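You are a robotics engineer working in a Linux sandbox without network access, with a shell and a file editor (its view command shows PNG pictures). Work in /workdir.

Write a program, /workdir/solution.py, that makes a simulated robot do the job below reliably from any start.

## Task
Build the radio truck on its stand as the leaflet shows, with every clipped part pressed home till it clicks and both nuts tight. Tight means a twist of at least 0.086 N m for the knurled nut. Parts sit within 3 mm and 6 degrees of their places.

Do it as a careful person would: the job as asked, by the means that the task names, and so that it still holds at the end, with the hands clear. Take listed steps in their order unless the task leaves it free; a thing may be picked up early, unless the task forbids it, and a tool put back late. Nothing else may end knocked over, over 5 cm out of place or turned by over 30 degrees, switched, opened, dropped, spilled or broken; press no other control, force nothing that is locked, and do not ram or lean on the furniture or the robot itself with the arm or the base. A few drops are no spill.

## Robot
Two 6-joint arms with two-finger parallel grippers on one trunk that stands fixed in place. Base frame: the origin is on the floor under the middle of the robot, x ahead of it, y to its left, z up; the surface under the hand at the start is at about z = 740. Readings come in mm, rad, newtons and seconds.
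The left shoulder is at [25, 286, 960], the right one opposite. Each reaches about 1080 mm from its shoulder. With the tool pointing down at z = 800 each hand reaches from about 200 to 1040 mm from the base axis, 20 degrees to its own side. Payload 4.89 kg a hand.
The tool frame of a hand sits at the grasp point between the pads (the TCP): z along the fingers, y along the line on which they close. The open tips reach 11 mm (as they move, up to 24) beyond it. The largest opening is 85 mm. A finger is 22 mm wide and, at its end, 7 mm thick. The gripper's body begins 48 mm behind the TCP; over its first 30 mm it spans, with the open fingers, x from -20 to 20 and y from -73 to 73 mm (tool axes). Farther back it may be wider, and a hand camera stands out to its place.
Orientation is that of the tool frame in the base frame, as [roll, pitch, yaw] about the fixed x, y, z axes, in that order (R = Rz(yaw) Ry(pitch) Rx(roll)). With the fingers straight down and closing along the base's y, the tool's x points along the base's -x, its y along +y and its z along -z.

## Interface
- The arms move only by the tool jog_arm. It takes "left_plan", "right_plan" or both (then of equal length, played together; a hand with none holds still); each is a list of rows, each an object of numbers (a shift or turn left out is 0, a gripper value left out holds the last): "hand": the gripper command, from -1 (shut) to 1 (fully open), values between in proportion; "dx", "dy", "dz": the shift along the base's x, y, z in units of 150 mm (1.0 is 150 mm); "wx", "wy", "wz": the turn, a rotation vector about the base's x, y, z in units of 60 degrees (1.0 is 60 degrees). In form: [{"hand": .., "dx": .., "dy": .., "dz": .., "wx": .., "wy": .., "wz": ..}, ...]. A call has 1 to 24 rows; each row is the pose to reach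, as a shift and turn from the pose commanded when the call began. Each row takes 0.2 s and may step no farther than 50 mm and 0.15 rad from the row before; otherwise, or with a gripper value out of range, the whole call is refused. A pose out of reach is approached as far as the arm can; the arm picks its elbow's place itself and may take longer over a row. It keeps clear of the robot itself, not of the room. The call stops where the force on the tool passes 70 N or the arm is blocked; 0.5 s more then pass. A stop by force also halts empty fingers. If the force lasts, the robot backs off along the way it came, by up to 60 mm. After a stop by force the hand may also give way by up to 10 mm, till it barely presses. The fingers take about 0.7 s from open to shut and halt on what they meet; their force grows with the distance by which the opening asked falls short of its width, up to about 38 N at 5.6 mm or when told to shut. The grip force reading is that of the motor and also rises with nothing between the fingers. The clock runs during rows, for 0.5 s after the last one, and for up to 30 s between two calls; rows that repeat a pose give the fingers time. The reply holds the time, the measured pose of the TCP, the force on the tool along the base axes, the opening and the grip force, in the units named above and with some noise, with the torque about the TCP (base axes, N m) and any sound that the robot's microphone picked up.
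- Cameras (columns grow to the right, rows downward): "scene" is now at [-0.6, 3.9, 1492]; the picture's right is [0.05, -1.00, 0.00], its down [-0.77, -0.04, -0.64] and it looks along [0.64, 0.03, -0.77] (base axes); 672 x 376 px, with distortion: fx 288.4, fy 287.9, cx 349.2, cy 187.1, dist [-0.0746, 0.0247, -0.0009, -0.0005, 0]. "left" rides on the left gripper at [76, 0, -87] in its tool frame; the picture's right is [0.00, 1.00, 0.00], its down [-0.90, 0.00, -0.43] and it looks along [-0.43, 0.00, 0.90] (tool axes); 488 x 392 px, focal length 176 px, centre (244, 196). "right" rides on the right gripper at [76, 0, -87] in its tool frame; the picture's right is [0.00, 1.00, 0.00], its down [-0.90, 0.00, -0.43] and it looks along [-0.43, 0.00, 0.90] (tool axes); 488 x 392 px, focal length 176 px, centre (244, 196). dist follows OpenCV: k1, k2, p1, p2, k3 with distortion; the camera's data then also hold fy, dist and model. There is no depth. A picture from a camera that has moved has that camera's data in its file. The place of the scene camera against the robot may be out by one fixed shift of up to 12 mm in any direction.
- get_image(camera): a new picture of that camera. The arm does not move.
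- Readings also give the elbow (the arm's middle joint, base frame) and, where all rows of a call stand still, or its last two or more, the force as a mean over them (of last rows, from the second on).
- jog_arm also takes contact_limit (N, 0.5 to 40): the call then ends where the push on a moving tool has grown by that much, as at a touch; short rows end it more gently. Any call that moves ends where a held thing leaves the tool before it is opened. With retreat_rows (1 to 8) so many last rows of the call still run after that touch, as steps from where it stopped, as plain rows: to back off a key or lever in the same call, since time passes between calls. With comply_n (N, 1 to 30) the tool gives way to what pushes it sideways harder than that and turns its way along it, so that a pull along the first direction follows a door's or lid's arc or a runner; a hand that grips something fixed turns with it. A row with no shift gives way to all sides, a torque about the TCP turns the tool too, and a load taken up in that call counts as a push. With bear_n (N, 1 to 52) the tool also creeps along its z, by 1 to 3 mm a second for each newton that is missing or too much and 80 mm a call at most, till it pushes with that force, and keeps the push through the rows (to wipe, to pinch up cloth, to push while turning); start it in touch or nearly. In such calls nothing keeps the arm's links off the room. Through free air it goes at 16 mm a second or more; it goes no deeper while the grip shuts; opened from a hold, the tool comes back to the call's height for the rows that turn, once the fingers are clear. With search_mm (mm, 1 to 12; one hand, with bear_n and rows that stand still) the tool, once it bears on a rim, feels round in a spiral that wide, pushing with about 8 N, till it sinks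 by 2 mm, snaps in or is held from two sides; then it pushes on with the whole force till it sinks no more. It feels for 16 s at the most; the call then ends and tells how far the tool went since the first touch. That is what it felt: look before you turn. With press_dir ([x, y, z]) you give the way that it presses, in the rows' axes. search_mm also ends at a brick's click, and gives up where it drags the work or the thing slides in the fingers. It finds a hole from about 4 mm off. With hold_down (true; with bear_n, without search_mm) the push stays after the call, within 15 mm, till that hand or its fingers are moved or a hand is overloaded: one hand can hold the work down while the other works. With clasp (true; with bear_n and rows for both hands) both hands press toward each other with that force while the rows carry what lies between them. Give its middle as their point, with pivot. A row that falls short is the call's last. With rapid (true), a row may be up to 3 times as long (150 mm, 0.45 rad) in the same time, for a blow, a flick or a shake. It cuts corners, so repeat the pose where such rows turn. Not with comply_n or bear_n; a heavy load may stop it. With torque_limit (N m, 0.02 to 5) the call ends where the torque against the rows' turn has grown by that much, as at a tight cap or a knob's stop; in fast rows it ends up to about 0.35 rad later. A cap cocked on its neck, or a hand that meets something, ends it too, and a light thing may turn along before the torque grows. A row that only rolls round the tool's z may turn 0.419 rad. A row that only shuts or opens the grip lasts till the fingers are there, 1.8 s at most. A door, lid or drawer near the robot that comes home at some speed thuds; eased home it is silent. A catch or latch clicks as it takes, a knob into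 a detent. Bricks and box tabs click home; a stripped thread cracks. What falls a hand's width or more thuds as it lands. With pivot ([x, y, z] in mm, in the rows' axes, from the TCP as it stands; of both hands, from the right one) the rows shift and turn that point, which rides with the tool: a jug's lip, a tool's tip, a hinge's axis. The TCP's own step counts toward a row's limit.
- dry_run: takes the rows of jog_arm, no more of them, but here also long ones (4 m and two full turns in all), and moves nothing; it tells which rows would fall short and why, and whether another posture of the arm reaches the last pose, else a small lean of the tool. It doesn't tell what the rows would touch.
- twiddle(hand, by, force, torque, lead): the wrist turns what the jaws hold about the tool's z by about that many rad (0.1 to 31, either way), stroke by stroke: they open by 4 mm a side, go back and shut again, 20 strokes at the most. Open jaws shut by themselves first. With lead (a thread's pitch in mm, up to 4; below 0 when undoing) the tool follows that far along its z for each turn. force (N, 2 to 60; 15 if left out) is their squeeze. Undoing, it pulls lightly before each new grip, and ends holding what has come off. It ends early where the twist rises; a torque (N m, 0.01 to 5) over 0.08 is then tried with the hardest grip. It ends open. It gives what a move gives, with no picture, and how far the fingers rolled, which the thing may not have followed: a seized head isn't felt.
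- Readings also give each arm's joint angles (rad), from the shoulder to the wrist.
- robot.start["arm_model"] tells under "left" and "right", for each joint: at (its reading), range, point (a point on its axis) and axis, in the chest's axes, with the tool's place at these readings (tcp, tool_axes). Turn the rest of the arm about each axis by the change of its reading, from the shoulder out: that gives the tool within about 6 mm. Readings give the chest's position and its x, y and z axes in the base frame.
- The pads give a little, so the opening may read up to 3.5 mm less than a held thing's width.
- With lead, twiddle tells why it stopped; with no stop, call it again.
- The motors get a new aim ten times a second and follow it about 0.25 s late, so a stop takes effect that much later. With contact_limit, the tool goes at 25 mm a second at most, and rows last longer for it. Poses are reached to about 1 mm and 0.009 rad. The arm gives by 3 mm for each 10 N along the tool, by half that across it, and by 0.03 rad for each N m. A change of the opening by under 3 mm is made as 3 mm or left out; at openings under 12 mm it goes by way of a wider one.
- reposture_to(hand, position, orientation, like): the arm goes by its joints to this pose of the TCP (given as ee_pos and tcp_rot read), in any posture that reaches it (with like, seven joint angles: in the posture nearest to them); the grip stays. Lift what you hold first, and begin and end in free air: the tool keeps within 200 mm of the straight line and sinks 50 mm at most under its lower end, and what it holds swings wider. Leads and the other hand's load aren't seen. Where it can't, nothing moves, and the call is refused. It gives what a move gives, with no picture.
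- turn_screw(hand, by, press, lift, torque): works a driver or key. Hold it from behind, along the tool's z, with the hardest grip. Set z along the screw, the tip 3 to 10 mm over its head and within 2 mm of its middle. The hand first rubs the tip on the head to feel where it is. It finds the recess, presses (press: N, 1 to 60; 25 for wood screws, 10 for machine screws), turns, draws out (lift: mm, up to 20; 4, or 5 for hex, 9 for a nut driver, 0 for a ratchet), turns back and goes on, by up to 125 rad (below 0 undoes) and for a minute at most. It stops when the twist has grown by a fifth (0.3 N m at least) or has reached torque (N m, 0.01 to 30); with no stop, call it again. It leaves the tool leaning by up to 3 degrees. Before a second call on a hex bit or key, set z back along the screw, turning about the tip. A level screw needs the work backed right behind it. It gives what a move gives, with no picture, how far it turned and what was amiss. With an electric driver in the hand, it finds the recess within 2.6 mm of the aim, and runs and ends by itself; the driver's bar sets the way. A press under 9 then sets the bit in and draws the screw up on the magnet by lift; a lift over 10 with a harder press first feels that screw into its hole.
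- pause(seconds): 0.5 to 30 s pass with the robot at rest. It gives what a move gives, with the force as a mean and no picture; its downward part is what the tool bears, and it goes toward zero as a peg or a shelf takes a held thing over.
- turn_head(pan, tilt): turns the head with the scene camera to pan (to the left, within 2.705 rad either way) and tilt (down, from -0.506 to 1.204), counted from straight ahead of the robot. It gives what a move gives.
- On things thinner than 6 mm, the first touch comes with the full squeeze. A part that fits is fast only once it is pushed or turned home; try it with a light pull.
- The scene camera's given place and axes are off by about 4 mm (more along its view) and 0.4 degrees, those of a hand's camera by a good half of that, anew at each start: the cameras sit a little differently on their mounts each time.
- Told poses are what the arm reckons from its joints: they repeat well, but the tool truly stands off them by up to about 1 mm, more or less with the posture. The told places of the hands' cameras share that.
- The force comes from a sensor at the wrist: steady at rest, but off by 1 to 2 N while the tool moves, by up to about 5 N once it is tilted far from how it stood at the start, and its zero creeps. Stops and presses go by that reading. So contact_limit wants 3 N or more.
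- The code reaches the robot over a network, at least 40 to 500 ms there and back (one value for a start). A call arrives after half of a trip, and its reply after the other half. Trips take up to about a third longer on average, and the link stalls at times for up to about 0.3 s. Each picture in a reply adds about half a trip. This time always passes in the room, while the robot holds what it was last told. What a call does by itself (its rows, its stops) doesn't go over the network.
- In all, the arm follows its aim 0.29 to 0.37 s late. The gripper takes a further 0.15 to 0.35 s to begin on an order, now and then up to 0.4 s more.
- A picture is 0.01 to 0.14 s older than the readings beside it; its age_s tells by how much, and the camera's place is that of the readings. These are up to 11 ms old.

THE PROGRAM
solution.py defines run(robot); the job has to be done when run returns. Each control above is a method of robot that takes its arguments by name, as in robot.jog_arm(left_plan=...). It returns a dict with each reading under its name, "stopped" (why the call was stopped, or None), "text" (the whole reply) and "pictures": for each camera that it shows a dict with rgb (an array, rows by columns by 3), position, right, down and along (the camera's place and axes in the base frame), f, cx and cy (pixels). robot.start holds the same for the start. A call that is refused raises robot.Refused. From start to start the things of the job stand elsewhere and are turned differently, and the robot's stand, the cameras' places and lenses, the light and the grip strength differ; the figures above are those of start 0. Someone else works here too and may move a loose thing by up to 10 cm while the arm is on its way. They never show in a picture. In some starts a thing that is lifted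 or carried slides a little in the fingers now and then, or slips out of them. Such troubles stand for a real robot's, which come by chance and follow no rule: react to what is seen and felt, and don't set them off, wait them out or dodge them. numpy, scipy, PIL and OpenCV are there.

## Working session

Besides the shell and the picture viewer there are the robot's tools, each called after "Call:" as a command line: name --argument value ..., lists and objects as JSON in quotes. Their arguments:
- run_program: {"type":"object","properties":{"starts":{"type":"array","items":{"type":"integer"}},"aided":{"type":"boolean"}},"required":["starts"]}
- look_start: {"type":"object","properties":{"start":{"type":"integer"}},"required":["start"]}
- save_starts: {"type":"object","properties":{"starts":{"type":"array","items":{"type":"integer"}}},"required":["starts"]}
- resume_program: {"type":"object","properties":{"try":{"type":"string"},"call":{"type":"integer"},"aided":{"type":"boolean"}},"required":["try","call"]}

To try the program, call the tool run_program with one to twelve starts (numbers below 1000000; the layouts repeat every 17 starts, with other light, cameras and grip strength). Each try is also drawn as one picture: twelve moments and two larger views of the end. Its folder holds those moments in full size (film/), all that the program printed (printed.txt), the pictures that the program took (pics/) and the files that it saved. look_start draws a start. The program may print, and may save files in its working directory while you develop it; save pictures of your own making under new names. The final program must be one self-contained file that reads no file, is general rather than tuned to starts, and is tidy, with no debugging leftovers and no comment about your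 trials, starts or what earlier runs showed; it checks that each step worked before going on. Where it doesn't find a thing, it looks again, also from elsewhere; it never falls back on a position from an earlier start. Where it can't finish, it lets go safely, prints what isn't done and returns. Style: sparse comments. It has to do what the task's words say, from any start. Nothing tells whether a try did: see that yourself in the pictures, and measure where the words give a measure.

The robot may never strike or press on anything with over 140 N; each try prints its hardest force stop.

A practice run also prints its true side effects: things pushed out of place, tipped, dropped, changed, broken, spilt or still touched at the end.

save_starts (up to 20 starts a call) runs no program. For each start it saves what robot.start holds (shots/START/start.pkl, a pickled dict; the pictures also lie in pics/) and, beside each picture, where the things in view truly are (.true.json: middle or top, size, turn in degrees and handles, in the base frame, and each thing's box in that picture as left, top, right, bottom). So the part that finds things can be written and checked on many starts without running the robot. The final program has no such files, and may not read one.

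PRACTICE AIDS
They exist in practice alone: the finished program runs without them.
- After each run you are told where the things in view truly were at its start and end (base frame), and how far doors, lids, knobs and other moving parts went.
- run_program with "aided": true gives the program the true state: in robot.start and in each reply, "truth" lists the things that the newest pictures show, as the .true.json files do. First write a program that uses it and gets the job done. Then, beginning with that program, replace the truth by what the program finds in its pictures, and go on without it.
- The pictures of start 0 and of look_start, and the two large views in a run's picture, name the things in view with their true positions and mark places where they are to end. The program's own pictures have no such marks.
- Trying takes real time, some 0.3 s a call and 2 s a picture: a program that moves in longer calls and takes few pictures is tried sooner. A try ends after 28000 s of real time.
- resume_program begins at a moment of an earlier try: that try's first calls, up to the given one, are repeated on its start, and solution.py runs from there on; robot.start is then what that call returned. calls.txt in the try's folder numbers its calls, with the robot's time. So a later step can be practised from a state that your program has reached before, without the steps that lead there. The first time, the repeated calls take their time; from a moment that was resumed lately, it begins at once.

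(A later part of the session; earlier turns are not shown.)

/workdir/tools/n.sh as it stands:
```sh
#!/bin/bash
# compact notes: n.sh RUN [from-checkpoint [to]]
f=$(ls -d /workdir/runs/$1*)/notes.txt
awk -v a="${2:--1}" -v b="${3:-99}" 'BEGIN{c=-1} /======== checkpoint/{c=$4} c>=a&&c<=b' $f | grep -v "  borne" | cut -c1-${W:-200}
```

```bash
cd /workdir; cat src/d_arm.py src/e_scene.py src/g_find.py
```

```text
# ---------------------------------------------------------------- the arms

DOWN = turn(EY, 180)
WIDEST = 85.3


class Trouble(Exception):
    """A step did not go as planned; it can be tried anew."""


# What a hand holds, where in the tool's frame, and how wide it is between the pads.
Load = collections.namedtuple('Load', 'thing held width')


class Arm:
    def __init__(self, robot, name, sounds):
        self.robot, self.name, self.sounds = robot, name, sounds
        self.side = 1 if name == 'left' else -1
        model = robot.start['arm_model'][name]
        chest = pose(robot.start['chest position'], np.transpose(robot.start['chest axes']))
        self.moving = [i for i, (low, high) in enumerate(model['range']) if high > low]
        self.zero, self.limits = np.array(model['at'])[self.moving], np.array(model['range'])[self.moving]
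        self.points = apply(chest, np.array(model['point'])[self.moving])
        self.axes = unit(np.array(model['axis'])[self.moving] @ chest[:3, :3].T)
        self.home = chest @ pose(model['tcp'], Rotation.from_matrix(np.transpose(model['tool_axes'])).as_matrix())
        self.mount, self.load = np.zeros(6), None
        self.read(robot.start)
        self.aim = self.tool

    def read(self, reply):
        def reading(key):
            return np.array(reply[f'{self.name}_{key}'], float)

        self.tool = pose(reading('ee_pos'), Rotation.from_euler('xyz', reading('tcp_rot')).as_matrix())
        self.joints, self.force = reading('joint angles')[self.moving], reading('wrist_force')
        self.opening, self.stopped = float(reading('opening')), reply['stopped']

    def ask(self, control, **arguments):
        try:
            reply = getattr(self.robot, control)(**arguments)
        except self.robot.Refused as refusal:
            raise Trouble(f'the robot refused a move: {refusal}') from refusal
        self.read(reply)
        self.sounds += [sound for line in reply['text'].splitlines() if line.startswith('heard') for sound in ('snap', 'pop') if sound in line]
        return reply

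    def chain(self, joints):
        """The tool's pose and the joints' points and axes."""
        moved, points, axes = np.eye(4), [], []
        for point, axis, turned in zip(self.points, self.axes, rotation(self.axes * (joints - self.zero)[:, None])):
            points.append(apply(moved, point))
            axes.append(moved[:3, :3] @ axis)
            moved = moved @ pose(point - turned @ point, turned)
        return moved @ self.home, np.array(points), np.array(axes)

    def solve(self, goal, joints=None):
        """The joint angles for a pose of the tool, with the arm's posture kept; None where there are none."""
        joints = (self.zero if joints is None else joints).copy()
        for _ in range(25):
            tool, points, axes = self.chain(joints)
            twist = (swing(tool[:3, 2], goal[:3, 2]) @ tool[:3, :3]).T @ goal[:3, :3]
            roll = np.arctan2(twist[1, 0], twist[0, 0])
            joints[5] += roll * (axes[5] @ tool[:3, 2])
            error = difference(goal, tool @ turn(EZ, np.degrees(roll)))
            if np.linalg.norm(error * (1, 1, 1, 300, 300, 300)) < 0.3:
                joints[5] = (joints[5] + np.pi) % (2 * np.pi) - np.pi
                inside = (joints > self.limits[:, 0] + 0.04).all() and (joints < self.limits[:, 1] - 0.04).all()
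                return joints if inside and joints[2] > 0.3 and 0.4 < joints[4] < np.pi - 0.4 else None
            step = np.linalg.lstsq(np.c_[np.cross(axes, tool[:3, 3] - points), axes].T, error, rcond=None)[0]
            joints += step / max(1, abs(step).max() / 0.5)
        return None

    def line(self, start, goal):
        """Poses along a straight line, turning the way that the joints allow."""
        first, last = self.solve(start), self.solve(goal)
        small = np.linalg.norm(difference(goal, start)[3:]) < 0.5
        if not small and (first is None or last is None):
            raise Trouble('a pose is out of reach')
        for count in itertools.count(max(1, int(np.ceil(distance(start, goal) / 45)))):
            shares = np.arange(1, count + 1) / count
            poses = [nudged(start, share * difference(goal, start)) for share in shares]
            if not small:
                for share, between in zip(shares[:-1], poses):
                    between[:3, :3] = self.chain(first + share * (last - first))[0][:3, :3]
            if max(np.linalg.norm(difference(a, b)[3:]) for a, b in itertools.pairwise([start] + poses)) < 0.14:
                return poses

    def follow(self, poses, opening=None, rest=0, **options):
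        """Moves through the poses and stays at the last for some rows; returns why it stopped, if it did."""
        poses = poses + poses[-1:] * rest
        grip = {} if opening is None else {'hand': float(np.clip(2 * opening / WIDEST - 1, -1, 1))}
        for first in range(0, len(poses), 24):
            steps = [difference(p, self.aim) / np.repeat((150, np.pi / 3), 3) for p in poses[first:first + 24]]
            rows = [dict(zip(('dx', 'dy', 'dz', 'wx', 'wy', 'wz'), step.tolist()), **grip) for step in steps]
            self.ask('jog_arm', **{f'{self.name}_plan': rows}, **options)
            self.aim = self.tool if self.stopped or 'bear_n' in options else poses[first:first + 24][-1]
            if distance(self.tool, self.aim) > 2 and not options: note('  off aim', difference(self.tool, self.aim) * [1, 1, 1, 57, 57, 57], self.force)
            if self.load and self.opening < self.load.width - 4.5:
                kind, self.load = self.load.thing.kind, None
                raise Trouble(f'the {kind} has slipped out of the fingers')
            if self.stopped:
                break
        return self.stopped

    def move(self, goal, opening=None, rest=0, **options):
        return self.follow(self.line(self.aim, goal), opening, rest, **options)

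    def rise(self, height):
        self.move(shift(z=height) @ self.aim, rest=1)
        self.aim = self.tool

    def settle(self, goal):
        """In free air: steers the measured pose onto the goal."""
        self.move(goal, rest=1)
        error = difference(goal, self.tool)
        if np.linalg.norm(error[:3]) > 1.2 or np.linalg.norm(error[3:]) > 0.015:
            self.aim = self.tool
            self.move(goal, rest=1)
            note('settled', error * [1, 1, 1, 57, 57, 57], difference(self.tool, goal) * [1, 1, 1, 57, 57, 57])

    def bear(self, force, rest=4, **options):
        self.follow([self.aim], rest=rest, bear_n=force, press_dir=[0, 0, -1], **options)

    def grip(self, opening):
        self.follow([self.aim], opening)

    def look(self):
        return View(self.robot.get_image(camera=self.name)['pictures'][self.name], self.mount, self.tool, self.opening)


def upright(position, yaw=0.0, tilt=0.0):
    """The tool pointing down; a tilt leans it so that its camera comes lower and looks flatter."""
    return pose(position) @ turn(EZ, yaw) @ turn(EY, -tilt) @ DOWN


def viewpoint(target, yaw, tilt, height, aside=0):
    """The pose from which the camera, at this height above the target, sees it just beyond the fingers."""
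    tool = upright((0, 0, 0), yaw, tilt)
    sight = tool[:3, :3] @ (-0.27, np.tan(np.radians(aside)), 1)
    return pose(target + sight * height / sight[2] - apply(tool, CAMERA[:3, 3])) @ tool


# ---------------------------------------------------------------- what stands where, and the ways between

class Thing:
    def __init__(self, kind, place):
        self.kind, self.solid, self.place = kind, SOLIDS[kind], place
        self.examined = False

    @property
    def middle(self):
        return apply(self.place, self.solid.middle)


def levelled(place):
    return pose(place[:3, 3], swing(place[:3, 2], EZ) @ place[:3, :3])


class Scene:
    def __init__(self, truck):
        self.truck, self.room = truck, levelled(truck)
        self.loose, self.fitted, self.mistaken, self.busy_hand = [], [], [], []
        self.table = truck[2, 3] + TABLE
        self.walls = room_solid((-260, 260), 175)

    def floor(self, points):
        board = levelled(self.truck)
        local = (points[..., :2] - board[:2, 3]) @ board[:2, :2]
        return self.table + (BOARD_TOP - TABLE) * ((local > BOARD_SPAN[0]) & (local < BOARD_SPAN[1])).all(-1)

    def built(self):
        """The truck so far; the places of fitted things count from the chassis."""
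        return [(SOLIDS['chassis'], self.truck)] + [(thing.solid, self.truck @ thing.place) for thing in self.fitted]

    def assembly(self):
        """The truck so far as one solid."""
        return Solid(SOLIDS['chassis'].pieces + [(apply(thing.place, points), colour) for thing in self.fitted for points, colour in thing.solid.pieces], 3)

    def obstacles(self, without=None):
        fixed = [(self.walls, self.room), (NEIGHBOURS, self.room), (FIXTURES, levelled(self.truck))]
        return fixed + self.built() + self.busy_hand + [(thing.solid, thing.place) for thing in self.loose if thing is not without]

    def doubts(self, thing):
        """How often such a thing has been looked for here in vain."""
        return sum(other.kind == thing.kind and np.linalg.norm(other.middle - thing.middle) < 12 for other in self.mistaken)

    def round_about(self, thing):
        """What may hide a loose thing."""
        near = [(solid, place) for solid, place in self.obstacles(thing)[2:]]
        return [(solid, place) for solid, place in near if np.linalg.norm(apply(place, solid.middle) - thing.middle) < solid.radius + 90]


def top(solid, place):
    """No point of the solid lies higher than this."""
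    return place[2, :3] @ solid.middle + abs(place[2, :3]) @ (solid.high - solid.middle) + place[2, 3]


def clearance(solid, place, obstacles, within=15.0):
    lowest = apply(place, solid.corners)[:, 2].min()
    for other, other_place in obstacles:
        if top(other, other_place) > lowest - within:
            within = gap(solid, place, other, other_place, within)
            if within < 0:
                break
    return within


def arm_clearance(arm, tool, scene):
    """How far the forearm and wrist stay from everything, beyond a margin; negative out of reach."""
    joints = arm.solve(tool)
    if joints is None:
        return -99.0
    _, _, elbow, wrist, knuckle, flange = arm.chain(joints)[1]
    outward, last = unit(wrist - knuckle), flange - 100 * tool[:3, 2]
    balls = np.vstack([np.linspace(elbow, wrist, 5), elbow + 60 * outward, wrist + 25 * outward,
                       knuckle + 0.2 * (knuckle - last), last, last - 25 * tool[:3, 2], flange])
    tall = [(solid, place) for solid, place in scene.obstacles() if top(solid, place) > balls[:, 2].min() - 70]
    return min(solid.depth(apply(inverse(place), balls)).min() for solid, place in tall) - 56


def at_height(tool, height):
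    return shift(z=max(0.0, height - tool[2, 3])) @ tool


def routes(start, goal, table):
    """Corners to pass: first straight up, across and down, ever higher; then detours through the open middle."""
    for height in [0] + list(table + np.arange(110, 420, 40)):
        yield [at_height(start, height), at_height(goal, height)]
    for _ in range(60):
        first, last = (shift(z=RANDOM.uniform(0, 120)) @ tool for tool in (start, goal))
        near = (start, goal)[RANDOM.integers(2)]
        yield [first, pose((RANDOM.uniform(400, 650), near[1, 3] * RANDOM.uniform(0.3, 1), table + RANDOM.uniform(130, 330)), near[:3, :3]), last]


def find_way(arm, scene, goal, opening):
    """Poses that lead to the goal and keep the arm, the hand and its load clear; None where there are none."""
    carried = [(gripper(round(opening)), np.eye(4))] + ([(arm.load.thing.solid, arm.load.held)] if arm.load else [])
    obstacles = scene.obstacles()

    def room_at(tool):
        return min(clearance(solid, tool @ place, obstacles) for solid, place in carried)

    def passable(tool, margin):
        aside = [np.linalg.norm(tool[:2, 3] - end[:2, 3]) for end, _, _ in ends]
        lowest = min(apply(tool @ place, solid.corners)[:, 2].min() for solid, place in carried)
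        if min(aside) > 40 and lowest < scene.table + 82:
            return False
        return room_at(tool) >= min([margin] + [room - 0.5 + away * margin / 80 for (_, room, _), away in zip(ends, aside)])

    ends = [(end, room_at(end), arm_clearance(arm, end, scene)) for end in (arm.aim, goal)]
    least = min(0, ends[0][2]) - 4
    for margin in (12, 4):
        for corners in routes(arm.aim, goal, scene.table):
            try:
                way = [p for a, b in itertools.pairwise([arm.aim] + corners + [goal]) if not np.allclose(a, b) for p in arm.line(a, b)]
            except Trouble:
                continue
            between = [nudged(a, share * difference(b, a)) for a, b in itertools.pairwise([arm.aim] + way) for share in (1 / 3, 2 / 3, 1)]
            if all(passable(tool, margin) for tool in between) and all(arm_clearance(arm, tool, scene) > least for tool in way):
                return way or [goal]
    return None


# ---------------------------------------------------------------- finding the loose parts

CUBE = Rotation.create_group('O').as_matrix()
SLANTS = [unit(np.array(v, float)) for v in itertools.product((-1, 0, 1), repeat=3) if any(v)]
Finding = collections.namedtuple('Finding', 'place support length match merit')


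def normalised(kind, place):
    """Of the poses in which a part looks the same, the most upright."""
    if kind in ('motor', 'geared axle', 'plain axle') and angle(abs(place[:3, 1]), EZ) > 5:
        x = unit(np.cross(place[:3, 1], EZ))
        return pose(place[:3, 3], np.c_[x, place[:3, 1], np.cross(x, place[:3, 1])])
    return max(place @ KINDS[kind].turns, key=lambda same: round(same[2, 2], 3))


def find_leaflet(scene, views):
    near = [view for x in (-210, 210) for view in nearest_views(views, apply(scene.room, np.array([x, 190, TABLE])), 3)]
    fits = [refine(LEAFLET, scene.room @ shift(x, y), near, (15, 15, 0.3, 0.001, 0.001, 0.02), (6, 5, 4, 3, 2)) for x in range(-48, 49, 12) for y in (185, 197)]
    best = max(fits, key=lambda fit: fit.support)
    if best.support > 0.55:
        foot = apply(inverse(scene.room) @ best.place, np.array([(-214.0, -6, 0), (214, -6, 0)]))
        scene.walls = room_solid(foot[:, 0], foot[:, 1].min())
    note('leaflet', fmt(inverse(scene.room) @ best.place), best.support)


def bench_grid(scene):
    """Points over the bench, and which of them a loose part may cover."""
    local = np.stack(np.meshgrid(np.arange(-592.0, 480, 3), np.arange(-285.0, 340, 3), [TABLE + 8]), -1)[:, :, 0]
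    flat = local.reshape(-1, 3)
    allowed = (scene.walls.depth(flat) > 0) & (NEIGHBOURS.depth(flat) > 0) & (abs(flat[:, :2]) > (138, 34)).any(1)
    return apply(scene.room, local), allowed.reshape(local.shape[:2])


def candidates(kind, count, scene, views):
    """Places where a part of this kind may lie, likeliest first."""
    solid = SOLIDS[kind]
    grid, allowed = bench_grid(scene)
    found = []
    for colour, side in zip(KINDS[kind].colours, (min(solid.high - solid.low), max(solid.high - solid.low))):
        size = min(np.ptp(solid.skin[0][solid.skin[2] == colour], axis=0).min().clip(11), 30)
        grid[..., 2] = scene.floor(grid) + min(side, 60) - min(size, side) / 2
        for point in blobs(colour, grid, views, size, count + 6, allowed):
            if near := nearest_views(views, point, 4):
                score, place = search(solid, colour, KINDS[kind].ups, point, near, scene.floor)[0]
                thing = Thing(kind, normalised(kind, place))
                found.append((score * (1 - 2 * agreement(solid, place, near)[1]) * 0.3 ** scene.doubts(thing), thing))
    distinct = []
    for merit, thing in sorted(found, key=lambda entry: -entry[0]):
        if merit > 0 and all(np.linalg.norm(thing.middle - other.middle) > solid.radius for other in distinct):
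            distinct.append(thing)
    return distinct


def take_stock(scene, views):
    """Finds the parts that are not yet fitted, large ones first, so that small ones are not mistaken for pieces of them."""
    wanted = collections.Counter(step.kind for step in STEPS) - collections.Counter(thing.kind for thing in scene.fitted)
    standing = Thing('aerial', scene.truck @ AERIAL_HOLDER)
    scene.loose = [standing] if wanted['aerial'] and scene.doubts(standing) % 2 == 0 else []
    wanted['aerial'] -= len(scene.loose)
    for view in views:
        for solid, place in scene.built() + [(thing.solid, thing.place) for thing in scene.loose]:
            view.explain(solid, place)
    for kind in KINDS:
        for thing in candidates(kind, wanted[kind], scene, views)[:wanted[kind]] if wanted[kind] else ():
            scene.loose.append(thing)
            for view in views:
                view.explain(thing.solid, thing.place)


def laid_flat(thing, scene):
    """The pose with a face or a round side on the floor, if the thing is close to that."""
    solid, place = thing.solid, thing.place
    sides = np.vstack([np.eye(3), -np.eye(3)]) @ place[:3, :3].T
    if thing.kind in ('nut', 'stopper'):
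        sides = np.vstack([sides[2::3], unit(EZ - place[2, 2] * place[:3, 2])])
    up = sides[sides[:, 2].argmax()]
    flat = pose(thing.middle, swing(up, EZ) @ place[:3, :3]) @ pose(-solid.middle)
    drop = apply(flat, solid.corners)[:, 2].min() - scene.floor(thing.middle)
    return shift(z=-drop) @ flat if angle(up, EZ) < 5 + 200 / solid.radius and abs(drop) < 5 else None


def rested(thing, scene, views, screens):
    """The pose refined by its edges, and whether the part lies flat, which is then a further hint."""
    solid = thing.solid
    free = refine(solid, thing.place, views, (4, 4, 4, 0.15, 0.15, 0.3), screens=screens)
    for place in (free.place, thing.place):
        flat = laid_flat(Thing(thing.kind, normalised(thing.kind, place)), scene)
        if flat is not None:
            level = refine(solid, flat, views, (4, 4, 0.4, 0.002, 0.002, 0.3), screens=screens)
            if level.support > free.support - 0.02 - 1 / solid.radius:
                return level, True
    return free._replace(place=normalised(thing.kind, free.place)), False


def look_alikes(solid, place):
    """The poses in which the solid fills about the same box."""
    size = solid.high - solid.low
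    return [place @ pose(solid.middle, axes) @ pose(-solid.middle) for axes in CUBE if abs(abs(axes) @ size - size).max() < 3.3]


def alike(kind, first, second):
    middle = SOLIDS[kind].middle
    nearest = np.einsum('ij,hij->h', first[:3, :3], (second @ KINDS[kind].turns)[:, :3, :3]).max()
    return nearest > 1 + 2 * np.cos(0.2) and np.linalg.norm(apply(first, middle) - apply(second, middle)) < 2.5


def identify(thing, scene, views):
    """Tells from close views which way up and round the part lies."""
    solid, kind = thing.solid, KINDS[thing.kind]
    screens = scene.round_about(thing)
    tried, findings = [], []

    def consider(places, anyway=False):
        for place in places:
            if anyway or not any(alike(thing.kind, place, other) for other in tried):
                fit, flat = rested(Thing(thing.kind, place), scene, views, screens)
                tried.extend([place, fit.place])
                match = np.subtract(*agreement(solid, fit.place, views))
                merit = 0.3 * match + 0.2 * holes_seen(solid, fit.place, views) + flat / solid.radius
                findings.append(Finding(*fit, match, merit))
        length = np.mean([found.length for found in findings])
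        return max(findings, key=lambda found: (found.support - 0.35) * found.length / length + found.merit)

    best = consider([thing.place])
    for colour in kind.colours[:1]:
        for ups, tries, lean in ((kind.ups, 1000, 1), (SLANTS, 150, 2)):
            guesses = search(solid, colour, ups, thing.middle, views, scene.floor, tries, lean)
            best = consider([place for score, place in guesses[:5] if score > 0.7 * guesses[0][0]])
            best = consider(look_alikes(solid, best.place))
    for _ in range(6):
        best = consider([nudged(best.place, RANDOM.normal(size=6) * (1.2, 1.2, 1.2, 0.07, 0.07, 0.03))], True)
    return best


def convincing(kind, found, doubts):
    """A place that stays the likeliest after more and more surveys is judged more leniently."""
    return found.support > 0.45 - 0.04 * doubts and (kind == 'aerial' or found.match > 0.15 - 0.07 * doubts)
```

```bash
cd /workdir; cat src/h_grasp.py src/b4_parts.py src/b3_bench.py
```

```text
# ---------------------------------------------------------------- choosing a grasp

# The tool's pose counts from the part.
Grasp = collections.namedtuple('Grasp', 'tool width cost seats')
Plan = collections.namedtuple('Plan', 'arm grasp start end opening cost')
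OFFSETS = list(itertools.product((0, 2, 4), np.arange(-7.5, 8, 2.5)))


def loosened(width, by=4.5):
    return min(max(width + by, 12.5), WIDEST)


@functools.cache
def grasps(kind):
    found = []
    for axis, width, point, depth, cost in KINDS[kind].pinches:
        for side, degrees, (less, slide) in itertools.product(BOTH, np.arange(0, 360, 7.5), OFFSETS):
            along = rotation(np.radians(degrees) * axis) @ (EX if axis[2] else -EZ)
            axes = np.c_[np.cross(side * axis, along), side * axis, along]
            tool = pose(point + axes @ (slide, 0, depth - less - finger_tip(width)), axes)
            found.append(Grasp(tool, width, cost + 0.4 * less + 0.2 * abs(slide) + 0.02 * slide ** 2, not cost))
    return found


@functools.cache
def hold_cost(kind, index):
    """What speaks against a grasp by itself: pads that hardly meet the part, or a hand that meets it elsewhere."""
    tool, width = grasps(kind)[index][:2]
    pad = np.stack(np.meshgrid(np.arange(-10, 10.1), [width / 2 - 0.7], finger_tip(width) - np.arange(1, 30)), -1).reshape(-1, 3)
    area = min((SOLIDS[kind].depth(apply(tool, pad * (1, side, 1))) < 0).sum() for side in BOTH)
    return 30 / area if area >= 8 and gap(gripper(round(width + 3)), tool, SOLIDS[kind], np.eye(4)) > 0.5 else np.inf


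def relief(scene, obstacles, centre):
    """The height of all that stands round a point, as a function of points."""
    steps = np.arange(-90, 90.1, 1.5)
    origins = np.stack(np.meshgrid(centre[0] + steps, centre[1] + steps, [scene.table + 160], indexing='ij'), -1).reshape(-1, 3)
    tops = scene.floor(origins)
    for solid, place in obstacles:
        corners = apply(place, solid.corners)
        over = np.nonzero(((origins > corners.min(0)) & (origins < corners.max(0)))[:, :2].all(1))[0]
        reach, _ = solid.cast(apply(inverse(place), origins[over]), np.tile(-place[2, :3], (len(over), 1)))
        tops[over] = np.maximum(tops[over], origins[over, 2] - reach)

    def height(points):
        cells = ((points[..., :2] - origins[0, :2]) / 1.5 + 0.5).astype(int)
        inside = ((cells >= 0) & (cells < len(steps))).all(-1)
        return np.where(inside, tops[(cells[..., 0] * len(steps) + cells[..., 1]) * inside], scene.table)

    return height


@functools.cache
def hand_points(opening):
    hand = gripper(opening)
    return np.vstack([hand.probes[hand.probes[:, 2] > -12][::2], hand.corners[ConvexHull(hand.corners).vertices]])


def above(height, tools, opening):
    """For many poses of the tool at once, how far the hand stays above a relief."""
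    points = hand_points(round(opening)) @ tools[:, :3, :3].transpose(0, 2, 1) + tools[:, None, :3, 3]
    return (points[..., 2] - height(points)).min(1)


def stance_cost(arm, tool, width, opening, scene, obstacles, retreat):
    """What speaks against gripping here and leaving along the retreat; infinite where the hand does not fit."""
    room = 5.0
    for back, spread in ((0, opening), (0, width), (12, opening), (30, opening), (55, opening)):
        room = clearance(gripper(round(spread)), pose(back * retreat) @ tool, obstacles, room)
        if room < 0.4:
            return np.inf
    if arm_clearance(arm, tool, scene) < 0 or arm_clearance(arm, pose(45 * retreat + 45 * EZ) @ tool, scene) < 0:
        return np.inf
    return 2.5 / room + 0.1 * arm.solve(tool)[5] ** 2


def best_end(arm, grasp, scene, obstacles, ends, height, fall=0.0):
    """The cheapest of some end poses, and its cost. The part may be let go from a little above them."""
    tools = ends @ grasp.tool
    room = above(height, tools, loosened(grasp.width))
    lifts = (1 - room).clip(0, fall)
    costs = [(stance_cost(arm, shift(z=lift) @ tool, grasp.width, loosened(grasp.width), scene, obstacles, EZ) + 0.4 * lift, shift(z=lift) @ end)
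             for end, tool, lift, free in zip(ends, tools, lifts, room + lifts > 0) if free]
    return min([(np.inf, None)] + costs, key=lambda entry: entry[0])


def plan_move(arms, scene, thing, ends, seating, skew=0):
    """The best way to take a thing and to bring it to one of these poses at one place; None where there is none.

    With a skew, the hand leans toward the truck by so many degrees more than the thing, which follows as the jaws shut.
    """
    obstacles, kind = scene.obstacles(thing), thing.kind
    most_tilt, tilt_cost, fall = (26, 0.125, 0) if seating else (55, 0.04, 5)
    here, there = relief(scene, obstacles, thing.middle), relief(scene, obstacles, apply(ends[0], thing.solid.middle))
    tools, widths, costs, seats = (np.array(column) for column in zip(*grasps(kind)))
    inward = turn(unit(np.cross(EZ, scene.truck[:3, 3] - thing.middle)), skew)
    starts = pose(thing.middle) @ inward @ pose(-thing.middle) @ thing.place @ KINDS[kind].turns
    first, last = (np.degrees(np.arccos((-places[:, 2, :3] @ tools[:, :3, 2].T).clip(-1, 1))) for places in (starts, ends[:1]))
    costs = np.where((first < 58) & (last < most_tilt) & (seats | (not seating)), costs + (first / 25) ** 2 + tilt_cost * last, np.inf)
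    order = np.argsort(costs, None)[:np.isfinite(costs).sum()]

    def options():
        for chunk in range(0, len(order), 400):
            which, index = np.unravel_index(order[chunk:chunk + 400], costs.shape)
            free = np.zeros(len(index), bool)
            for width in set(widths[index]):
                same = widths[index] == width
                free[same] = above(here, starts[which[same]] @ tools[index[same]], loosened(width, 7)) > 0.3
            yield from ((costs[i, j], i, j) for i, j in zip(which[free], index[free]) if np.isfinite(hold_cost(kind, j)))

    @functools.cache
    def within_reach(arm, which, index):
        tool = starts[which] @ tools[index]
        return arm_clearance(arm, tool, scene) > 0 and arm_clearance(arm, shift(z=45) @ tool @ shift(z=-45), scene) > 0

    ending = functools.cache(lambda arm, index: best_end(arm, grasps(kind)[index], scene, obstacles, ends, there, fall))
    best, weighed = Plan(None, None, None, None, None, np.inf), 0
    for cost, which, index in options():
        if cost + 1.3 > best.cost or weighed > (150 if best.arm else 1000):
            break
        grasp = grasps(kind)[index]
        tool = starts[which] @ grasp.tool
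        for arm in arms:
            total = cost + hold_cost(kind, index) + max(0, arm.side * (scene.truck[1, 3] - thing.middle[1])) / 100
            if total + 1 < best.cost and within_reach(arm, which, index - index % len(OFFSETS) + len(OFFSETS) // 2):
                weighed += 1
                for opening, price in ((loosened(grasp.width, 14), 0), (loosened(grasp.width, 7), 1.5)):
                    if total + price + 1 < best.cost and gap(gripper(round(opening)), tool, thing.solid, thing.place) > 1:
                        taking = total + price + stance_cost(arm, tool, grasp.width, opening, scene, obstacles, -tool[:3, 2])
                        if taking + 0.5 < best.cost:
                            leaving, end = ending(arm, index)
                            best = min(best, Plan(arm, grasp, starts[which], end, opening, taking + leaving), key=lambda plan: plan.cost)
    return best if best.arm else None


def seatings(step, scene):
    """The poses in which a part is in its seat."""
    same = [same for same in KINDS[step.kind].turns if same[2, 2] > 0.999]
    return scene.truck @ step.seat @ np.array(same[::1 + len(same) // 24])


def free_spots(scene, thing, up):
    """Open places on level ground, best first: for each, the poses there in which the thing has this side up."""
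    corner, cell = np.array([-540, -270]), 3
    free = np.zeros((150, 340), np.uint8)
    free[1:-1, 1:-1] = 1
    cv2.rectangle(free, *((BOARD_SPAN - corner) // cell).tolist(), 0)
    outlines = [points for points, _ in FIXTURES.pieces[1:] + [box(165, 85, 1, ANY)]]
    outlines += [apply(inverse(scene.room) @ other.place, other.solid.corners) for other in scene.loose if other is not thing]
    for points in outlines:
        cv2.fillConvexPoly(free, cv2.convexHull(((points[:, :2] - corner) / cell).astype(np.int32)), 0)
    room = cv2.distanceTransform(free, cv2.DIST_L2, 5) * cell
    spots = np.stack(np.meshgrid(np.arange(-480, 430, 12), np.arange(-210, 150, 12)), -1).reshape(-1, 2)
    lying = np.array([turn(EZ, yaw) @ pose(axes=swing(up, EZ)) @ pose(-thing.solid.middle) for yaw in range(0, 360, 30)])

    def room_at(points):
        cells = ((points - corner) / cell).astype(int).clip(0, np.array(free.shape[::-1]) - 1)
        return room[cells[..., 1], cells[..., 0]]

    margins = np.array([room_at(spots[:, None] + apply(place, thing.solid.skin[0][:150])[:, :2]).min(1) for place in lying])
    away = np.linalg.norm(spots - apply(inverse(scene.room), thing.middle)[:2], axis=1)
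    merits = np.where(margins.max(0) > 10, np.minimum(margins.max(0), 50) - 0.04 * away - 0.05 * (abs(spots[:, 0]) - 330).clip(0), -np.inf)
    while np.isfinite(merits.max()):
        best = merits.argmax()
        base = apply(scene.room, np.r_[spots[best], 0])
        base[2] = scene.floor(base) - apply(lying[0], thing.solid.corners)[:, 2].min()
        yield pose(base, scene.room[:3, :3]) @ lying[margins[:, best] > max(10, 0.5 * min(margins[:, best].max(), 50))]
        merits[np.linalg.norm(spots - spots[best], axis=1) < 120] = -np.inf


def plan_put_down(arms, scene, thing):
    """A way to lay a thing in the open, as nearly upright as it can be turned in one go."""
    now = normalised(thing.kind, thing.place)[2, 2]
    for skew, up in itertools.product((0, 14), sorted(KINDS[thing.kind].ups, key=lambda up: (-round(up[2], 2), -up @ thing.place[2, :3]))):
        for ends in itertools.islice(free_spots(scene, thing, up), 2 if up[2] > now - 0.3 else 0):
            if plan := plan_move(arms, scene, thing, ends, False, skew):
                return plan
    return None


def in_the_way(step, scene):
    """The loose things that a part which juts out over the chassis would cover or hem in."""
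    solid, seat = SOLIDS[step.kind], scene.truck @ step.seat
    return [thing for thing in scene.loose if solid.high[1] > 36 and thing.kind != step.kind and any(
        gap(thing.solid, shift(z=lift) @ thing.place, solid, seat, 30) < (28 if thing.solid.radius < 60 else 5) for lift in (0, 20, 40, 60))]


def resting_place(arm, scene):
    """Where the thing in a hand can be laid down as it is held."""
    thing, held, width = arm.load
    thing.place, grasp = arm.aim @ held, Grasp(inverse(held), width, 0, False)
    obstacles = scene.obstacles()
    for fall, up in itertools.product((5, 20), sorted(KINDS[thing.kind].ups, key=lambda up: up @ grasp.tool[:3, 2])):
        for ends in itertools.islice(free_spots(scene, thing, up), 4):
            _, end = best_end(arm, grasp, scene, obstacles, ends, relief(scene, obstacles, apply(ends[0], thing.solid.middle)), fall)
            if end is not None:
                return end
    raise Trouble(f'there is no place to lay the {thing.kind} down')


# ---------------------------------------------------------------- how each kind of part may lie, and where it is taken

# A part looks the same after any of its turns; its ups are the directions in it that may point up at rest.
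Kind = collections.namedtuple('Kind', 'colours turns ups pinches')
# The jaws close along the axis to the width; the fingertips go about so deep past the point. One with a cost is for moving only.
Pinch = collections.namedtuple('Pinch', 'axis width point depth cost', defaults=(0,))


def leaning(degrees):
    return np.cos(np.radians(degrees)) * EZ + np.sin(np.radians(degrees)) * EX


def turns(x=1, y=1, z=1):
    return np.array([turn(EX, 360 * i / x) @ turn(EY, 360 * j / y) @ turn(EZ, 360 * k / z) for i, j, k in np.ndindex(x, y, z)])


KINDS = {
    'body': Kind([YELLOW], turns(), [EZ], [Pinch(EY, 56, (0, 0, 18), 12)]),
    'geared axle': Kind([BLACK], turns(y=24), [EZ], [Pinch(EY, 24.7, (0, 51.6 * side, 20), 4) for side in BOTH]),
    'plain axle': Kind([BLACK], turns(y=24, z=2), [EZ], [Pinch(EY, 18.7, (0, 48.6 * side, 20), 4) for side in BOTH]),
    'spoiler': Kind([RED], turns(), [EZ, leaning(45), leaning(-45), -EZ],
                    [Pinch(EX, 30, (0, 0, 24), 8)] + [Pinch(EY, 2, (0, 45 * side, 28), 2, 1) for side in BOTH]),
    'battery': Kind([BLUE], turns(z=2), [EZ, EY, -EZ], [Pinch(EY, 32, (0, 0, 3), 6), Pinch(EX, 62, (0, 0, 0), 3, 3)]),
    'keeper': Kind([BLUE], turns(z=2), [EZ, leaning(57), leaning(126), -EZ],
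                   [Pinch(EY, 32, (0, 0, 7), 3), Pinch(EX, 10, (0, 0, 7), 3, 1), Pinch(EY, 69, (0, 0, -1), 4, 2)]),
    'bumper': Kind([ORANGE], turns(x=2, z=2), [EZ, EX], [Pinch(EY, 58, (0, 0, 2), 5), Pinch(EX, 17, (0, 0, 2), 5), Pinch(EZ, 16, (0, 0, 0), 3, 2)]),
    'servo': Kind([PURPLE], turns(), [EZ, EY, -EY, EX, -EX], [Pinch(EY, 12, (0, 0, -1), 7), Pinch(EX, 23, (0, 0, -3), 2, 1)]),
    'receiver': Kind([GREEN], turns(z=2), [EZ, EY, EX, -EZ],
                     [Pinch(EY, 16, (0, 0, 2), 2.7), Pinch(EX, 26, (0, 0, 0), 1, 2), Pinch(EZ, 16, (0, 0, 0), 1, 2)]),
    'motor': Kind([METAL, YELLOW], turns(y=24), [EZ, EY, -EY], [Pinch(EY, 42, (0, 0, 0), 5), Pinch(EX, 24, (0, -3, 0), 6, 2)]),
    'strap': Kind([BLACK], turns(z=2), [EZ, EY, -EZ], [Pinch(EY, 7, (0, 0, 8), 3.5), Pinch(EX, 32, (0, 0, 8), 2, 3)]),
    'lamp bar': Kind([BLACK], turns(x=2), [EZ, EX, -EX],
                     [Pinch(EY, 50, (0, 0, 1), 4), Pinch(EX, 12, (0.5, 0, 1), 4, 3), Pinch(EZ, 12, (0, 0, 0), 3, 2)]),
    'nut': Kind([RED], turns(x=2, z=24), [EZ, EX], [Pinch(EY, 15.6, (0, 0, 2), 3)]),
    'stopper': Kind([BLACK], turns(z=24), [EZ, EX], [Pinch(EY, 14, (0, 0, 2), 5)]),
    'aerial': Kind([], turns(z=24), [EZ], [Pinch(EY, 8.2, (0, 0, 23), 5)]),
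}
AERIAL_HOLDER = shift(255.5, 17.3, -26)

# The leaflet's order: the part, its place on the chassis, how far it slides down into its seat, how far above the seat
# it may rest before it is pressed, and the force (N) with which a clipped part is pressed while it is still held.
Step = collections.namedtuple('Step', 'kind seat entry catch force', defaults=(0,))
DECK = 44.0
STEPS = [
    Step('motor', shift(-68, 0.7, 13), 14, 2.5),
    Step('geared axle', shift(-87.7, 0, 13.5), 18, 4),
    Step('plain axle', shift(85.3, 0, 13.5), 18, 4),
    Step('keeper', shift(-88, 0, 27.7), 13, 3.5, 26),
    Step('keeper', shift(85, 0, 27.7), 13, 3.5, 26),
    Step('receiver', shift(55, 15, 8), 6, 2.2, 20),
    Step('servo', shift(55, -15.7, 15), 6, 3, 20),
    Step('battery', shift(-8, 0, 9), 8, 2),
    Step('strap', shift(-8, 0, 18), 16, 3),
    Step('nut', shift(-47, 0, 27.5), 9, 2.5),
    Step('nut', shift(31, 0, 27.5), 9, 2.5),
    Step('bumper', shift(-129, 0, 8), 10, 4, 20),
    Step('bumper', shift(129, 0, 8), 10, 4, 20),
    Step('body', shift(0, 0, DECK), 30, 3),
    Step('stopper', shift(-106, 0, DECK + 6.7), 10, 4.5, 11),
    Step('stopper', shift(104, 0, DECK + 6.7), 10, 4.5, 11),
    Step('aerial', shift(66, 27, DECK - 2), 12, 6, 20),
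    Step('lamp bar', shift(4, 0, DECK + 35), 8, 4, 20),
    Step('spoiler', shift(-76, 0, DECK), 8, 4, 20),
]


# ---------------------------------------------------------------- the workplace, seen from the chassis on its stand

TABLE, BOARD_TOP = -41.0, -27.0
BOARD_SPAN = np.array([(-449, -128), (449, 172)])


def easel(x, foot):
    return hull([(end, y, z) for end in x for y, z in ((foot, TABLE), (foot + 156, 230), (foot + 220, TABLE))], WHITE)


def room_solid(leaflet_span, leaflet_foot):
    return Solid([box((-900, 1500), (-900, 900), (-80, TABLE), WOOD), box((-900, -610), (-900, 900), (TABLE, 1200), GREY),
                  box((-900, 1500), (375, 900), (TABLE, 1200), GREY), box((295, 1500), (265, 400), (185, 255), WHITE),
                  easel(leaflet_span, leaflet_foot), easel((590, 1060), 158)], 40)


def fixture_pieces():
    def block(x, y, height):
        return box(x, y, (BOARD_TOP, BOARD_TOP + height), WOOD)

    pieces = [box(*BOARD_SPAN.T, (TABLE, BOARD_TOP), WOOD), block((241, 270), (3, 31), 15)]
    pieces += [block((x - 3.5, x + 3.5), (32, 152), 3) for x in (-329, -290, -244, -205)]
    pieces += [block((-401, -366), (y - 3, y + 3), 12) for y in (25, 48)] + [block((x - 12, x + 12), (-68, -28), 10) for x in (-263, -205)]
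    pieces += [block((383, 387), (y - 2, y + 2), 8) for y in (0, -36)]
    for side in BOTH:
        pieces += [block(sided((26, 50), side), 46, 23.6), block(sided((138.5, 150), side), 15, 31)]
        pieces += [block(sided((26, 50), side), sided((34.5, 46), end), 31) for end in BOTH]
    return pieces


FIXTURES = Solid(fixture_pieces(), 4)
NEIGHBOURS = Solid([box((485, 610), (-135, -65), (TABLE, 0), GREEN), box((488, 592), (-22, 22), (TABLE, -3), WHITE),
                    box((492, 558), (68, 108), (TABLE, 18), YELLOW)], 4)
LEAFLET = Solid([hull([(x, y + back, z - 36) for x in (-210, 210) for y, z in ((0, 0), (125, 216.5)) for back in (0, 3)], WHITE)], 8)
```

```bash
cd /workdir; for r in 102 103 104 106 107 108 109 110 111 112; do echo "== $r"; grep -E '!!|SLID|pop|leant|SEARCHED' runs/030_start$r/notes.txt | cut -c1-150 | awk '{k=$0; sub(/^ *[0-9.]+ */,"",k); c[k]++; if(c[k]<=2) print}' | head -14; done
```

```text
== 102
[181] !! TROUBLE the plain axle has slipped out of the fingers
[713] !! NO SNAP
[729] held 203 spoiler [-0.7 -0.1 2.8 0.1 -0. -0.1] s0.70 l177 [0.4 0. ] SLID 0.17
== 103
== 104
[437] SEARCHED [-0.1 -1.5 -0. ] [-1.6 0.7 1.4]
[481] SEARCHED [0.7 -0.5 1.7] [0.3 0.3 2.8]
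[507] SEARCHED [-0.4 -2.2 11. ] [0.4 0.7 1.3]
[510] held 140 body [-3. -0.1 3. 1.8 -1.8 0.1] s0.46 l342 [0.7 0.2] SLID 0.10
[535] SEARCHED [1.3 1.9 0.3] [0.5 -0.5 1.2]
== 106
[280] !! TROUBLE the servo has been moved
[593] !! TROUBLE the body has slipped out of the fingers
[758] SEARCHED [-1.5 -0. 1.3] [0.2 -0.3 3. ]
== 107
[315] SEARCHED [-0.7 -1.6 -1.6] [-0.1 0.7 1.2]
[328] !! TROUBLE the strap has been moved
[461] SEARCHED [2.4 0.6 -0.3] [-1. 0.5 1.1]
[494] SEARCHED [0.4 -1.4 -0.7] [0. 0. -0.3]
[519] SEARCHED [2.6 -2.2 2.8] [-0.8 0. 0.8]
[544] SEARCHED [1.4 -0.8 1.6] [-1.7 -0.2 1.4]
[561] !! TROUBLE the fingers did not close on the stopper
[634] SEARCHED [-0.4 -1.7 -0.3] [-0.4 -0.3 2.2]
[907] !! END Traceback (most recent call last): File "solution.py", line 1819, in run try: k.build() ~~~~~~~^^ File "solution.py", line 1763, in build
== 108
== 109
[234] held 76 receiver [-3.6 0. 5.1 0.1 2.7 -0.1] s0.71 l33 [0.7 0. ] SLID 0.20
[252] held 81 receiver [-3.6 -0. 8.5 0.1 11.4 -0.2] s0.95 l27 [0.7 0.1] SLID 0.24
[269] !! TROUBLE the receiver has slipped out of the fingers
[428] SEARCHED [-0.3 -2.2 -1.2] [1.4 0.3 3.4]
[587] SEARCHED [-1.1 0.6 -0.2] [1.1 -8.3 7.7]
[748] SEARCHED [0.5 0.3 0.7] [-0.2 -0.6 1.6]
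[810] held 257 aerial [3.5 -0. 7.9 -0.8 -0.4 -0.2] s0.60 l38 [-0.4 0. ] SLID 0.16
[815] !! TROUBLE the aerial has slipped out of the fingers
[1128] !! TROUBLE the aerial is not to be found
[1440] !! TROUBLE the aerial is not to be found
[1750] !! TROUBLE the aerial is not to be found
[2061] !! TROUBLE the aerial is not to be found
[2371] !! TROUBLE the aerial is not to be found
[2684] !! TROUBLE the aerial is not to be found
== 110
[381] !! TROUBLE the geared axle lies where it cannot be seen well
[381] !! TROUBLE the geared axle lies where it cannot be seen well
[381] !! END Traceback (most recent call last): File "solution.py", line 1819, in run try: k.build() ~~~~~~~^^ File "solution.py", line 1763, in build
== 111
[502] SEARCHED [-0.8 1.6 -0.5] [-0.8 -0.6 -0.3]
== 112
[308] SEARCHED [-1.7 0.5 0. ] [1. -0.6 1.6]
[495] !! TROUBLE the fingers met something on the way to the bumper
[507] !! TROUBLE the fingers met something on the way to the bumper
[520] !! TROUBLE the fingers met something on the way to the bumper
[533] !! TROUBLE the fingers met something on the way to the bumper
[546] !! TROUBLE the fingers met something on the way to the bumper
[558] !! TROUBLE the fingers met something on the way to the bumper
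[570] !! TROUBLE the fingers met something on the way to the bumper
[582] !! TROUBLE the fingers met something on the way to the bumper
[594] !! TROUBLE the fingers met something on the way to the bumper
[606] !! TROUBLE the fingers met something on the way to the bumper
[618] !! TROUBLE the fingers met something on the way to the bumper
[630] !! TROUBLE the fingers met something on the way to the bumper
[642] !! TROUBLE the fingers met something on the way to the bumper
```

```bash
cd /workdir; W=190 tools/n.sh 030_start112 11 11 | head -24; echo; W=190 tools/n.sh 030_start107 14 15 | head -60; ls runs/030_start112; head -c 1500 runs/030_start112/printed.txt
```

```text
[465] ======== checkpoint 11 bumper cpu 134
[471] examine bumper [146, 147, 148] [238.2 -29.9 -19.1] [-0. -0. 152.] s0.84 m0.89 moved 0.4
[471] -- lay open bumper right [0. -2.5 21.3] [180. 7.5 -90. ] 17 2.2
[474] hover 149 [-0.2 -0.3 -0. -0. -0. 0. ] s0.87 l69 [0.9 0.1]
[477] gripped 16.7 17 [-0. -0. 0.1] [0.2 -0.1 0.7]
[480] held 150 bumper [-0.5 0. 0.7 -0. -0.6 -0.1] s0.78 l50 [0.8 0. ] first 0.00
[482] put [252. -54. -18.8] [-0. 0. 0.] [-0.1 0.4 -0.8] [-0.1 -0.2 1.3]
[490] examine bumper [151, 152, 153] [339.2 -148. -32.8] [-0. -0. -59.9] s0.90 m0.78 moved 1.2
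[490] -- mount bumper right [7.5 0. 16.5] [180. 0. 0.] 58 8.3
[492] hover 154 [0.2 0. -0.1 0. -0. 0. ] s0.87 l95 [1. 0.]
[495] !! TROUBLE the fingers met something on the way to the bumper
[502] examine bumper [155, 156, 157] [339.1 -147.9 -32.9] [-0. 0. -59.9] s0.90 m0.83 moved 0.1
[502] -- mount bumper right [7.5 0. 16.5] [180. 0. 180.] 58 8.5
[504] hover 158 [-0.4 -0.3 -0.1 -0. 0. -0.1] s0.91 l93 [0.8 0. ]
[507] !! TROUBLE the fingers met something on the way to the bumper
[514] examine bumper [159, 160, 161] [339.1 -148. -32.8] [0. 0. -59.9] s0.90 m0.83 moved 0.1
[514] -- mount bumper right [-7.5 0. 16.5] [180. 0. 0.] 58 8.5
[517] hover 162 [-0.1 -0. -0.1 -0. 0.1 0. ] s0.89 l92 [0.8 0. ]
[520] !! TROUBLE the fingers met something on the way to the bumper
[527] examine bumper [163, 164, 165] [339.1 -148. -32.9] [-0. 0. -60.] s0.88 m0.84 moved 0.1
[527] -- mount bumper right [7.5 0. 16.5] [180. 0. 180.] 58 8.3
[530] hover 166 [0. -0.3 -0.1 -0. 0.1 0. ] s0.91 l93 [0.8 0. ]
[533] !! TROUBLE the fingers met something on the way to the bumper
[540] examine bumper [167, 168, 169] [339.1 -148.1 -32.9] [-0. 0. -59.9] s0.91 m0.83 moved 0.1

[548] ======== checkpoint 14 stopper cpu 144
[554] examine stopper [165, 166, 167] [227.2 91.6 -20.1] [0. -0. 95.2] s0.56 m0.50 moved 2.6
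[554] -- mount stopper right [-2.5 0. 21.3] [180. 7.5 180. ] 14 5.0
[556] hover 168 [0.2 -1.8 0. 0. -0. 0. ] s0.62 l33 [0.6 0. ]
[559] gripped 17.2 14 [-0.4 0. 0.6] [-0.9 -0.1 0.1]
[561] !! TROUBLE the fingers did not close on the stopper
[568] examine stopper [169, 170, 171] [229.1 90.9 -20.2] [-90. -63.8 94. ] s0.56 m0.56 moved 2.1
[568] -- lay open stopper right [21.5 0. 2. ] [180. 90. 0.] 14 3.6
[570] hover 172 [-1.3 1.1 0. 0. -0. 0.1] s0.72 l34 [0.6 0. ]
[573] gripped 14.0 14 [-0.1 -0. -0.6] [-0.8 -0.1 0.4]
[576] held 173 stopper [-0.8 0.1 -0.5 -0. -0.6 0.1] s0.57 l29 [0.8 0. ] first 0.00
[578] put [228. 90.1 -20.1] [-90. -90. 0.] [-0.4 0.3 0.7] [-0.6 0.2 0.9]
[586] examine stopper [174, 175, 176] [133.8 109.8 -20.3] [-90. -84.6 -36.9] s0.46 m0.49 moved 0.8
[586] -- lay open stopper right [23.5 0. 2. ] [180. 90. 0.] 14 3.8
[588] hover 177 [1.5 1.3 0. 0. 0. 0.1] s0.62 l36 [0.6 0. ]
[591] gripped 14.4 14 [0.5 0. 0.1] [-0.7 0.1 0.8]
[594] held 178 stopper [-0.6 0.1 -0.3 -0. 0.6 0. ] s0.46 l29 [0.6 0. ] first 0.00
[596] put [300. 114.1 -20.1] [-90. -90. 0.] [0. 0.1 0.8] [-0.9 0.3 0.5]
[604] examine stopper [179, 180, 181] [225.2 87.7 -20.1] [-90. -84.9 -4.3] s0.65 m0.58 moved 3.7
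[604] -- lay open stopper right [21.5 0. 2. ] [180. 90. 0.] 14 3.6
[606] hover 182 [1.5 0.9 0.1 -0. -0. 0.2] s0.67 l37 [0.6 0. ]
[609] gripped 14.0 14 [-0.1 0. 0.2] [-0.4 -0.3 0.2]
[612] held 183 stopper [0.1 0.1 -0.1 -0. -0.3 0.1] s0.55 l29 [0.8 0. ] first 0.00
[614] put [228. 90.1 -20.1] [-90. -90. 0.] [-0.1 0.5 -0.7] [-0.4 0.1 0.5]
[622] examine stopper [184, 185, 186] [300.2 112.6 -20.2] [0. -0. 39.1] s0.63 m0.51 moved 1.4
[622] -- mount stopper right [-2.5 0. 21.3] [180. -7.5 0. ] 14 4.9
[624] hover 187 [0.6 1.4 0. -0. -0. -0. ] s0.64 l34 [0.7 0. ]
[627] gripped 13.7 14 [0.5 -0. 1. ] [-0.5 -0.4 -0.4]
[630] held 188 stopper [-0.8 0.1 -0.5 0. -0.1 0. ] s0.38 l25 [0.1 0. ] first 0.02
[630] truck [1.8 -1.8 0.1 0. 0. -0.9] s0.46 l364
[632] touch [-0.5 -0.4 8. ] [-0.2 -0.1 0.5]
[633] borne [-0.5 -0.4 8. ] [-0.9 -0.1 5.4]
[634] > jog_arm {'bear_n': 8, 'search_mm': 3} stopped in row 5 (right hand): it sank and bears again, or is held from two sides | the right tool went since the first touch: [0.1, -1.5, -8.3]
[634] SEARCHED [-0.4 -1.7 -0.3] [-0.4 -0.3 2.2]
[635] borne 11 [-102. -0.4 72.1] [179.7 -8.2 -179.9] [-1.1 -0.9 10.6]
[642] fingertips [0.2 -0.5 -0.1] [-0.2 -0.5 0.1]
[643] borne 12 [-105.4 0.4 81.1] [-180. 0.3 -89.6] [-0.8 0.2 11.2]
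[644] borne 16 [-105.4 0.5 81. ] [-180. 0.3 -89.6] [-1.4 0.3 15.3]
[645] borne 20 [-105.5 0.3 80.7] [-179.9 0.5 -89.6] [-2. -1.2 19.3]
[646] > jog_arm {'bear_n': 24}  | heard: snap
[646] borne 24 [-105.5 0.4 79.8] [-179.9 0.2 -89.6] [-5.2 -1.1 23.4]
[649] seated 189 [0. 0. 0. 0. 0. 0.] s0.00 l0 ['snap']
[649] ======== checkpoint 15 stopper cpu 177
[657] examine stopper [190, 191, 192] [225.3 85.7 -20.2] [90. -79.7 -1.6] s0.52 m0.55 moved 5.1
[657] -- lay open stopper right [23.5 0. 2. ] [0. -90. 0.] 14 3.7
[659] hover 193 [1.4 1.7 0. -0. -0. 0. ] s0.71 l30 [0.6 0. ]
[662] gripped 14.0 14 [-0.2 -0. 0.4] [-1.1 0.4 0. ]
[665] held 194 stopper [-0.4 0.1 -0.1 -0. -0.3 0. ] s0.49 l20 [0.7 0. ] first 0.00
[667] put [228. 89.9 -20.1] [90. -90. 0.] [-0.4 -0. 0.2] [-1.1 0.2 0.2]
[675] examine stopper [195, 196, 197] [228.4 88.3 -20.2] [90. -75.9 170.8] s0.62 m0.58 moved 1.8
[675] -- lay open stopper right [21.5 0. 2. ] [180. 90. 0.] 14 3.2
[677] hover 198 [1.7 1.2 0.1 0. 0. 0.2] s0.64 l34 [0.6 0. ]
[680] gripped 13.7 14 [-0.3 0. -0.6] [-0.6 0. 0.4]
[683] held 199 stopper [0.4 0.1 0.1 -0. -0.4 0.1] s0.56 l29 [0.8 0. ] first 0.00
[685] settled [-0.7 -0.9 -0.8 -0.2 0. 0.3] [-0.3 -0.3 -0. -0.4 -0. 0.3]
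[686] put [228. 90.1 -20.1] [-90. -90. 0.] [-0.5 -0.2 -0.6] [-0.8 0.3 0.3]
[694] examine stopper [200, 201, 202] [231.1 86.1 -20.3] [90. -88.8 175.4] s0.60 m0.56 moved 5.0
[694] -- lay open stopper right [21.5 0. 2. ] [180. 90. 0.] 14 3.3
[696] hover 203 [1.6 1.4 0. -0. -0. 0.2] s0.67 l37 [0.6 0. ]
[699] gripped 14.0 14 [0.3 -0. 0.1] [-0.5 0.1 0.5]
calls.txt
cp_0.pkl
cp_1.pkl
cp_10.pkl
cp_11.pkl
cp_2.pkl
cp_3.pkl
cp_4.pkl
cp_5.pkl
cp_6.pkl
cp_7.pkl
cp_8.pkl
cp_9.pkl
film
film.png
log.pkl
notes.txt
pics
printed.txt
solution.py
stopped at 11
```

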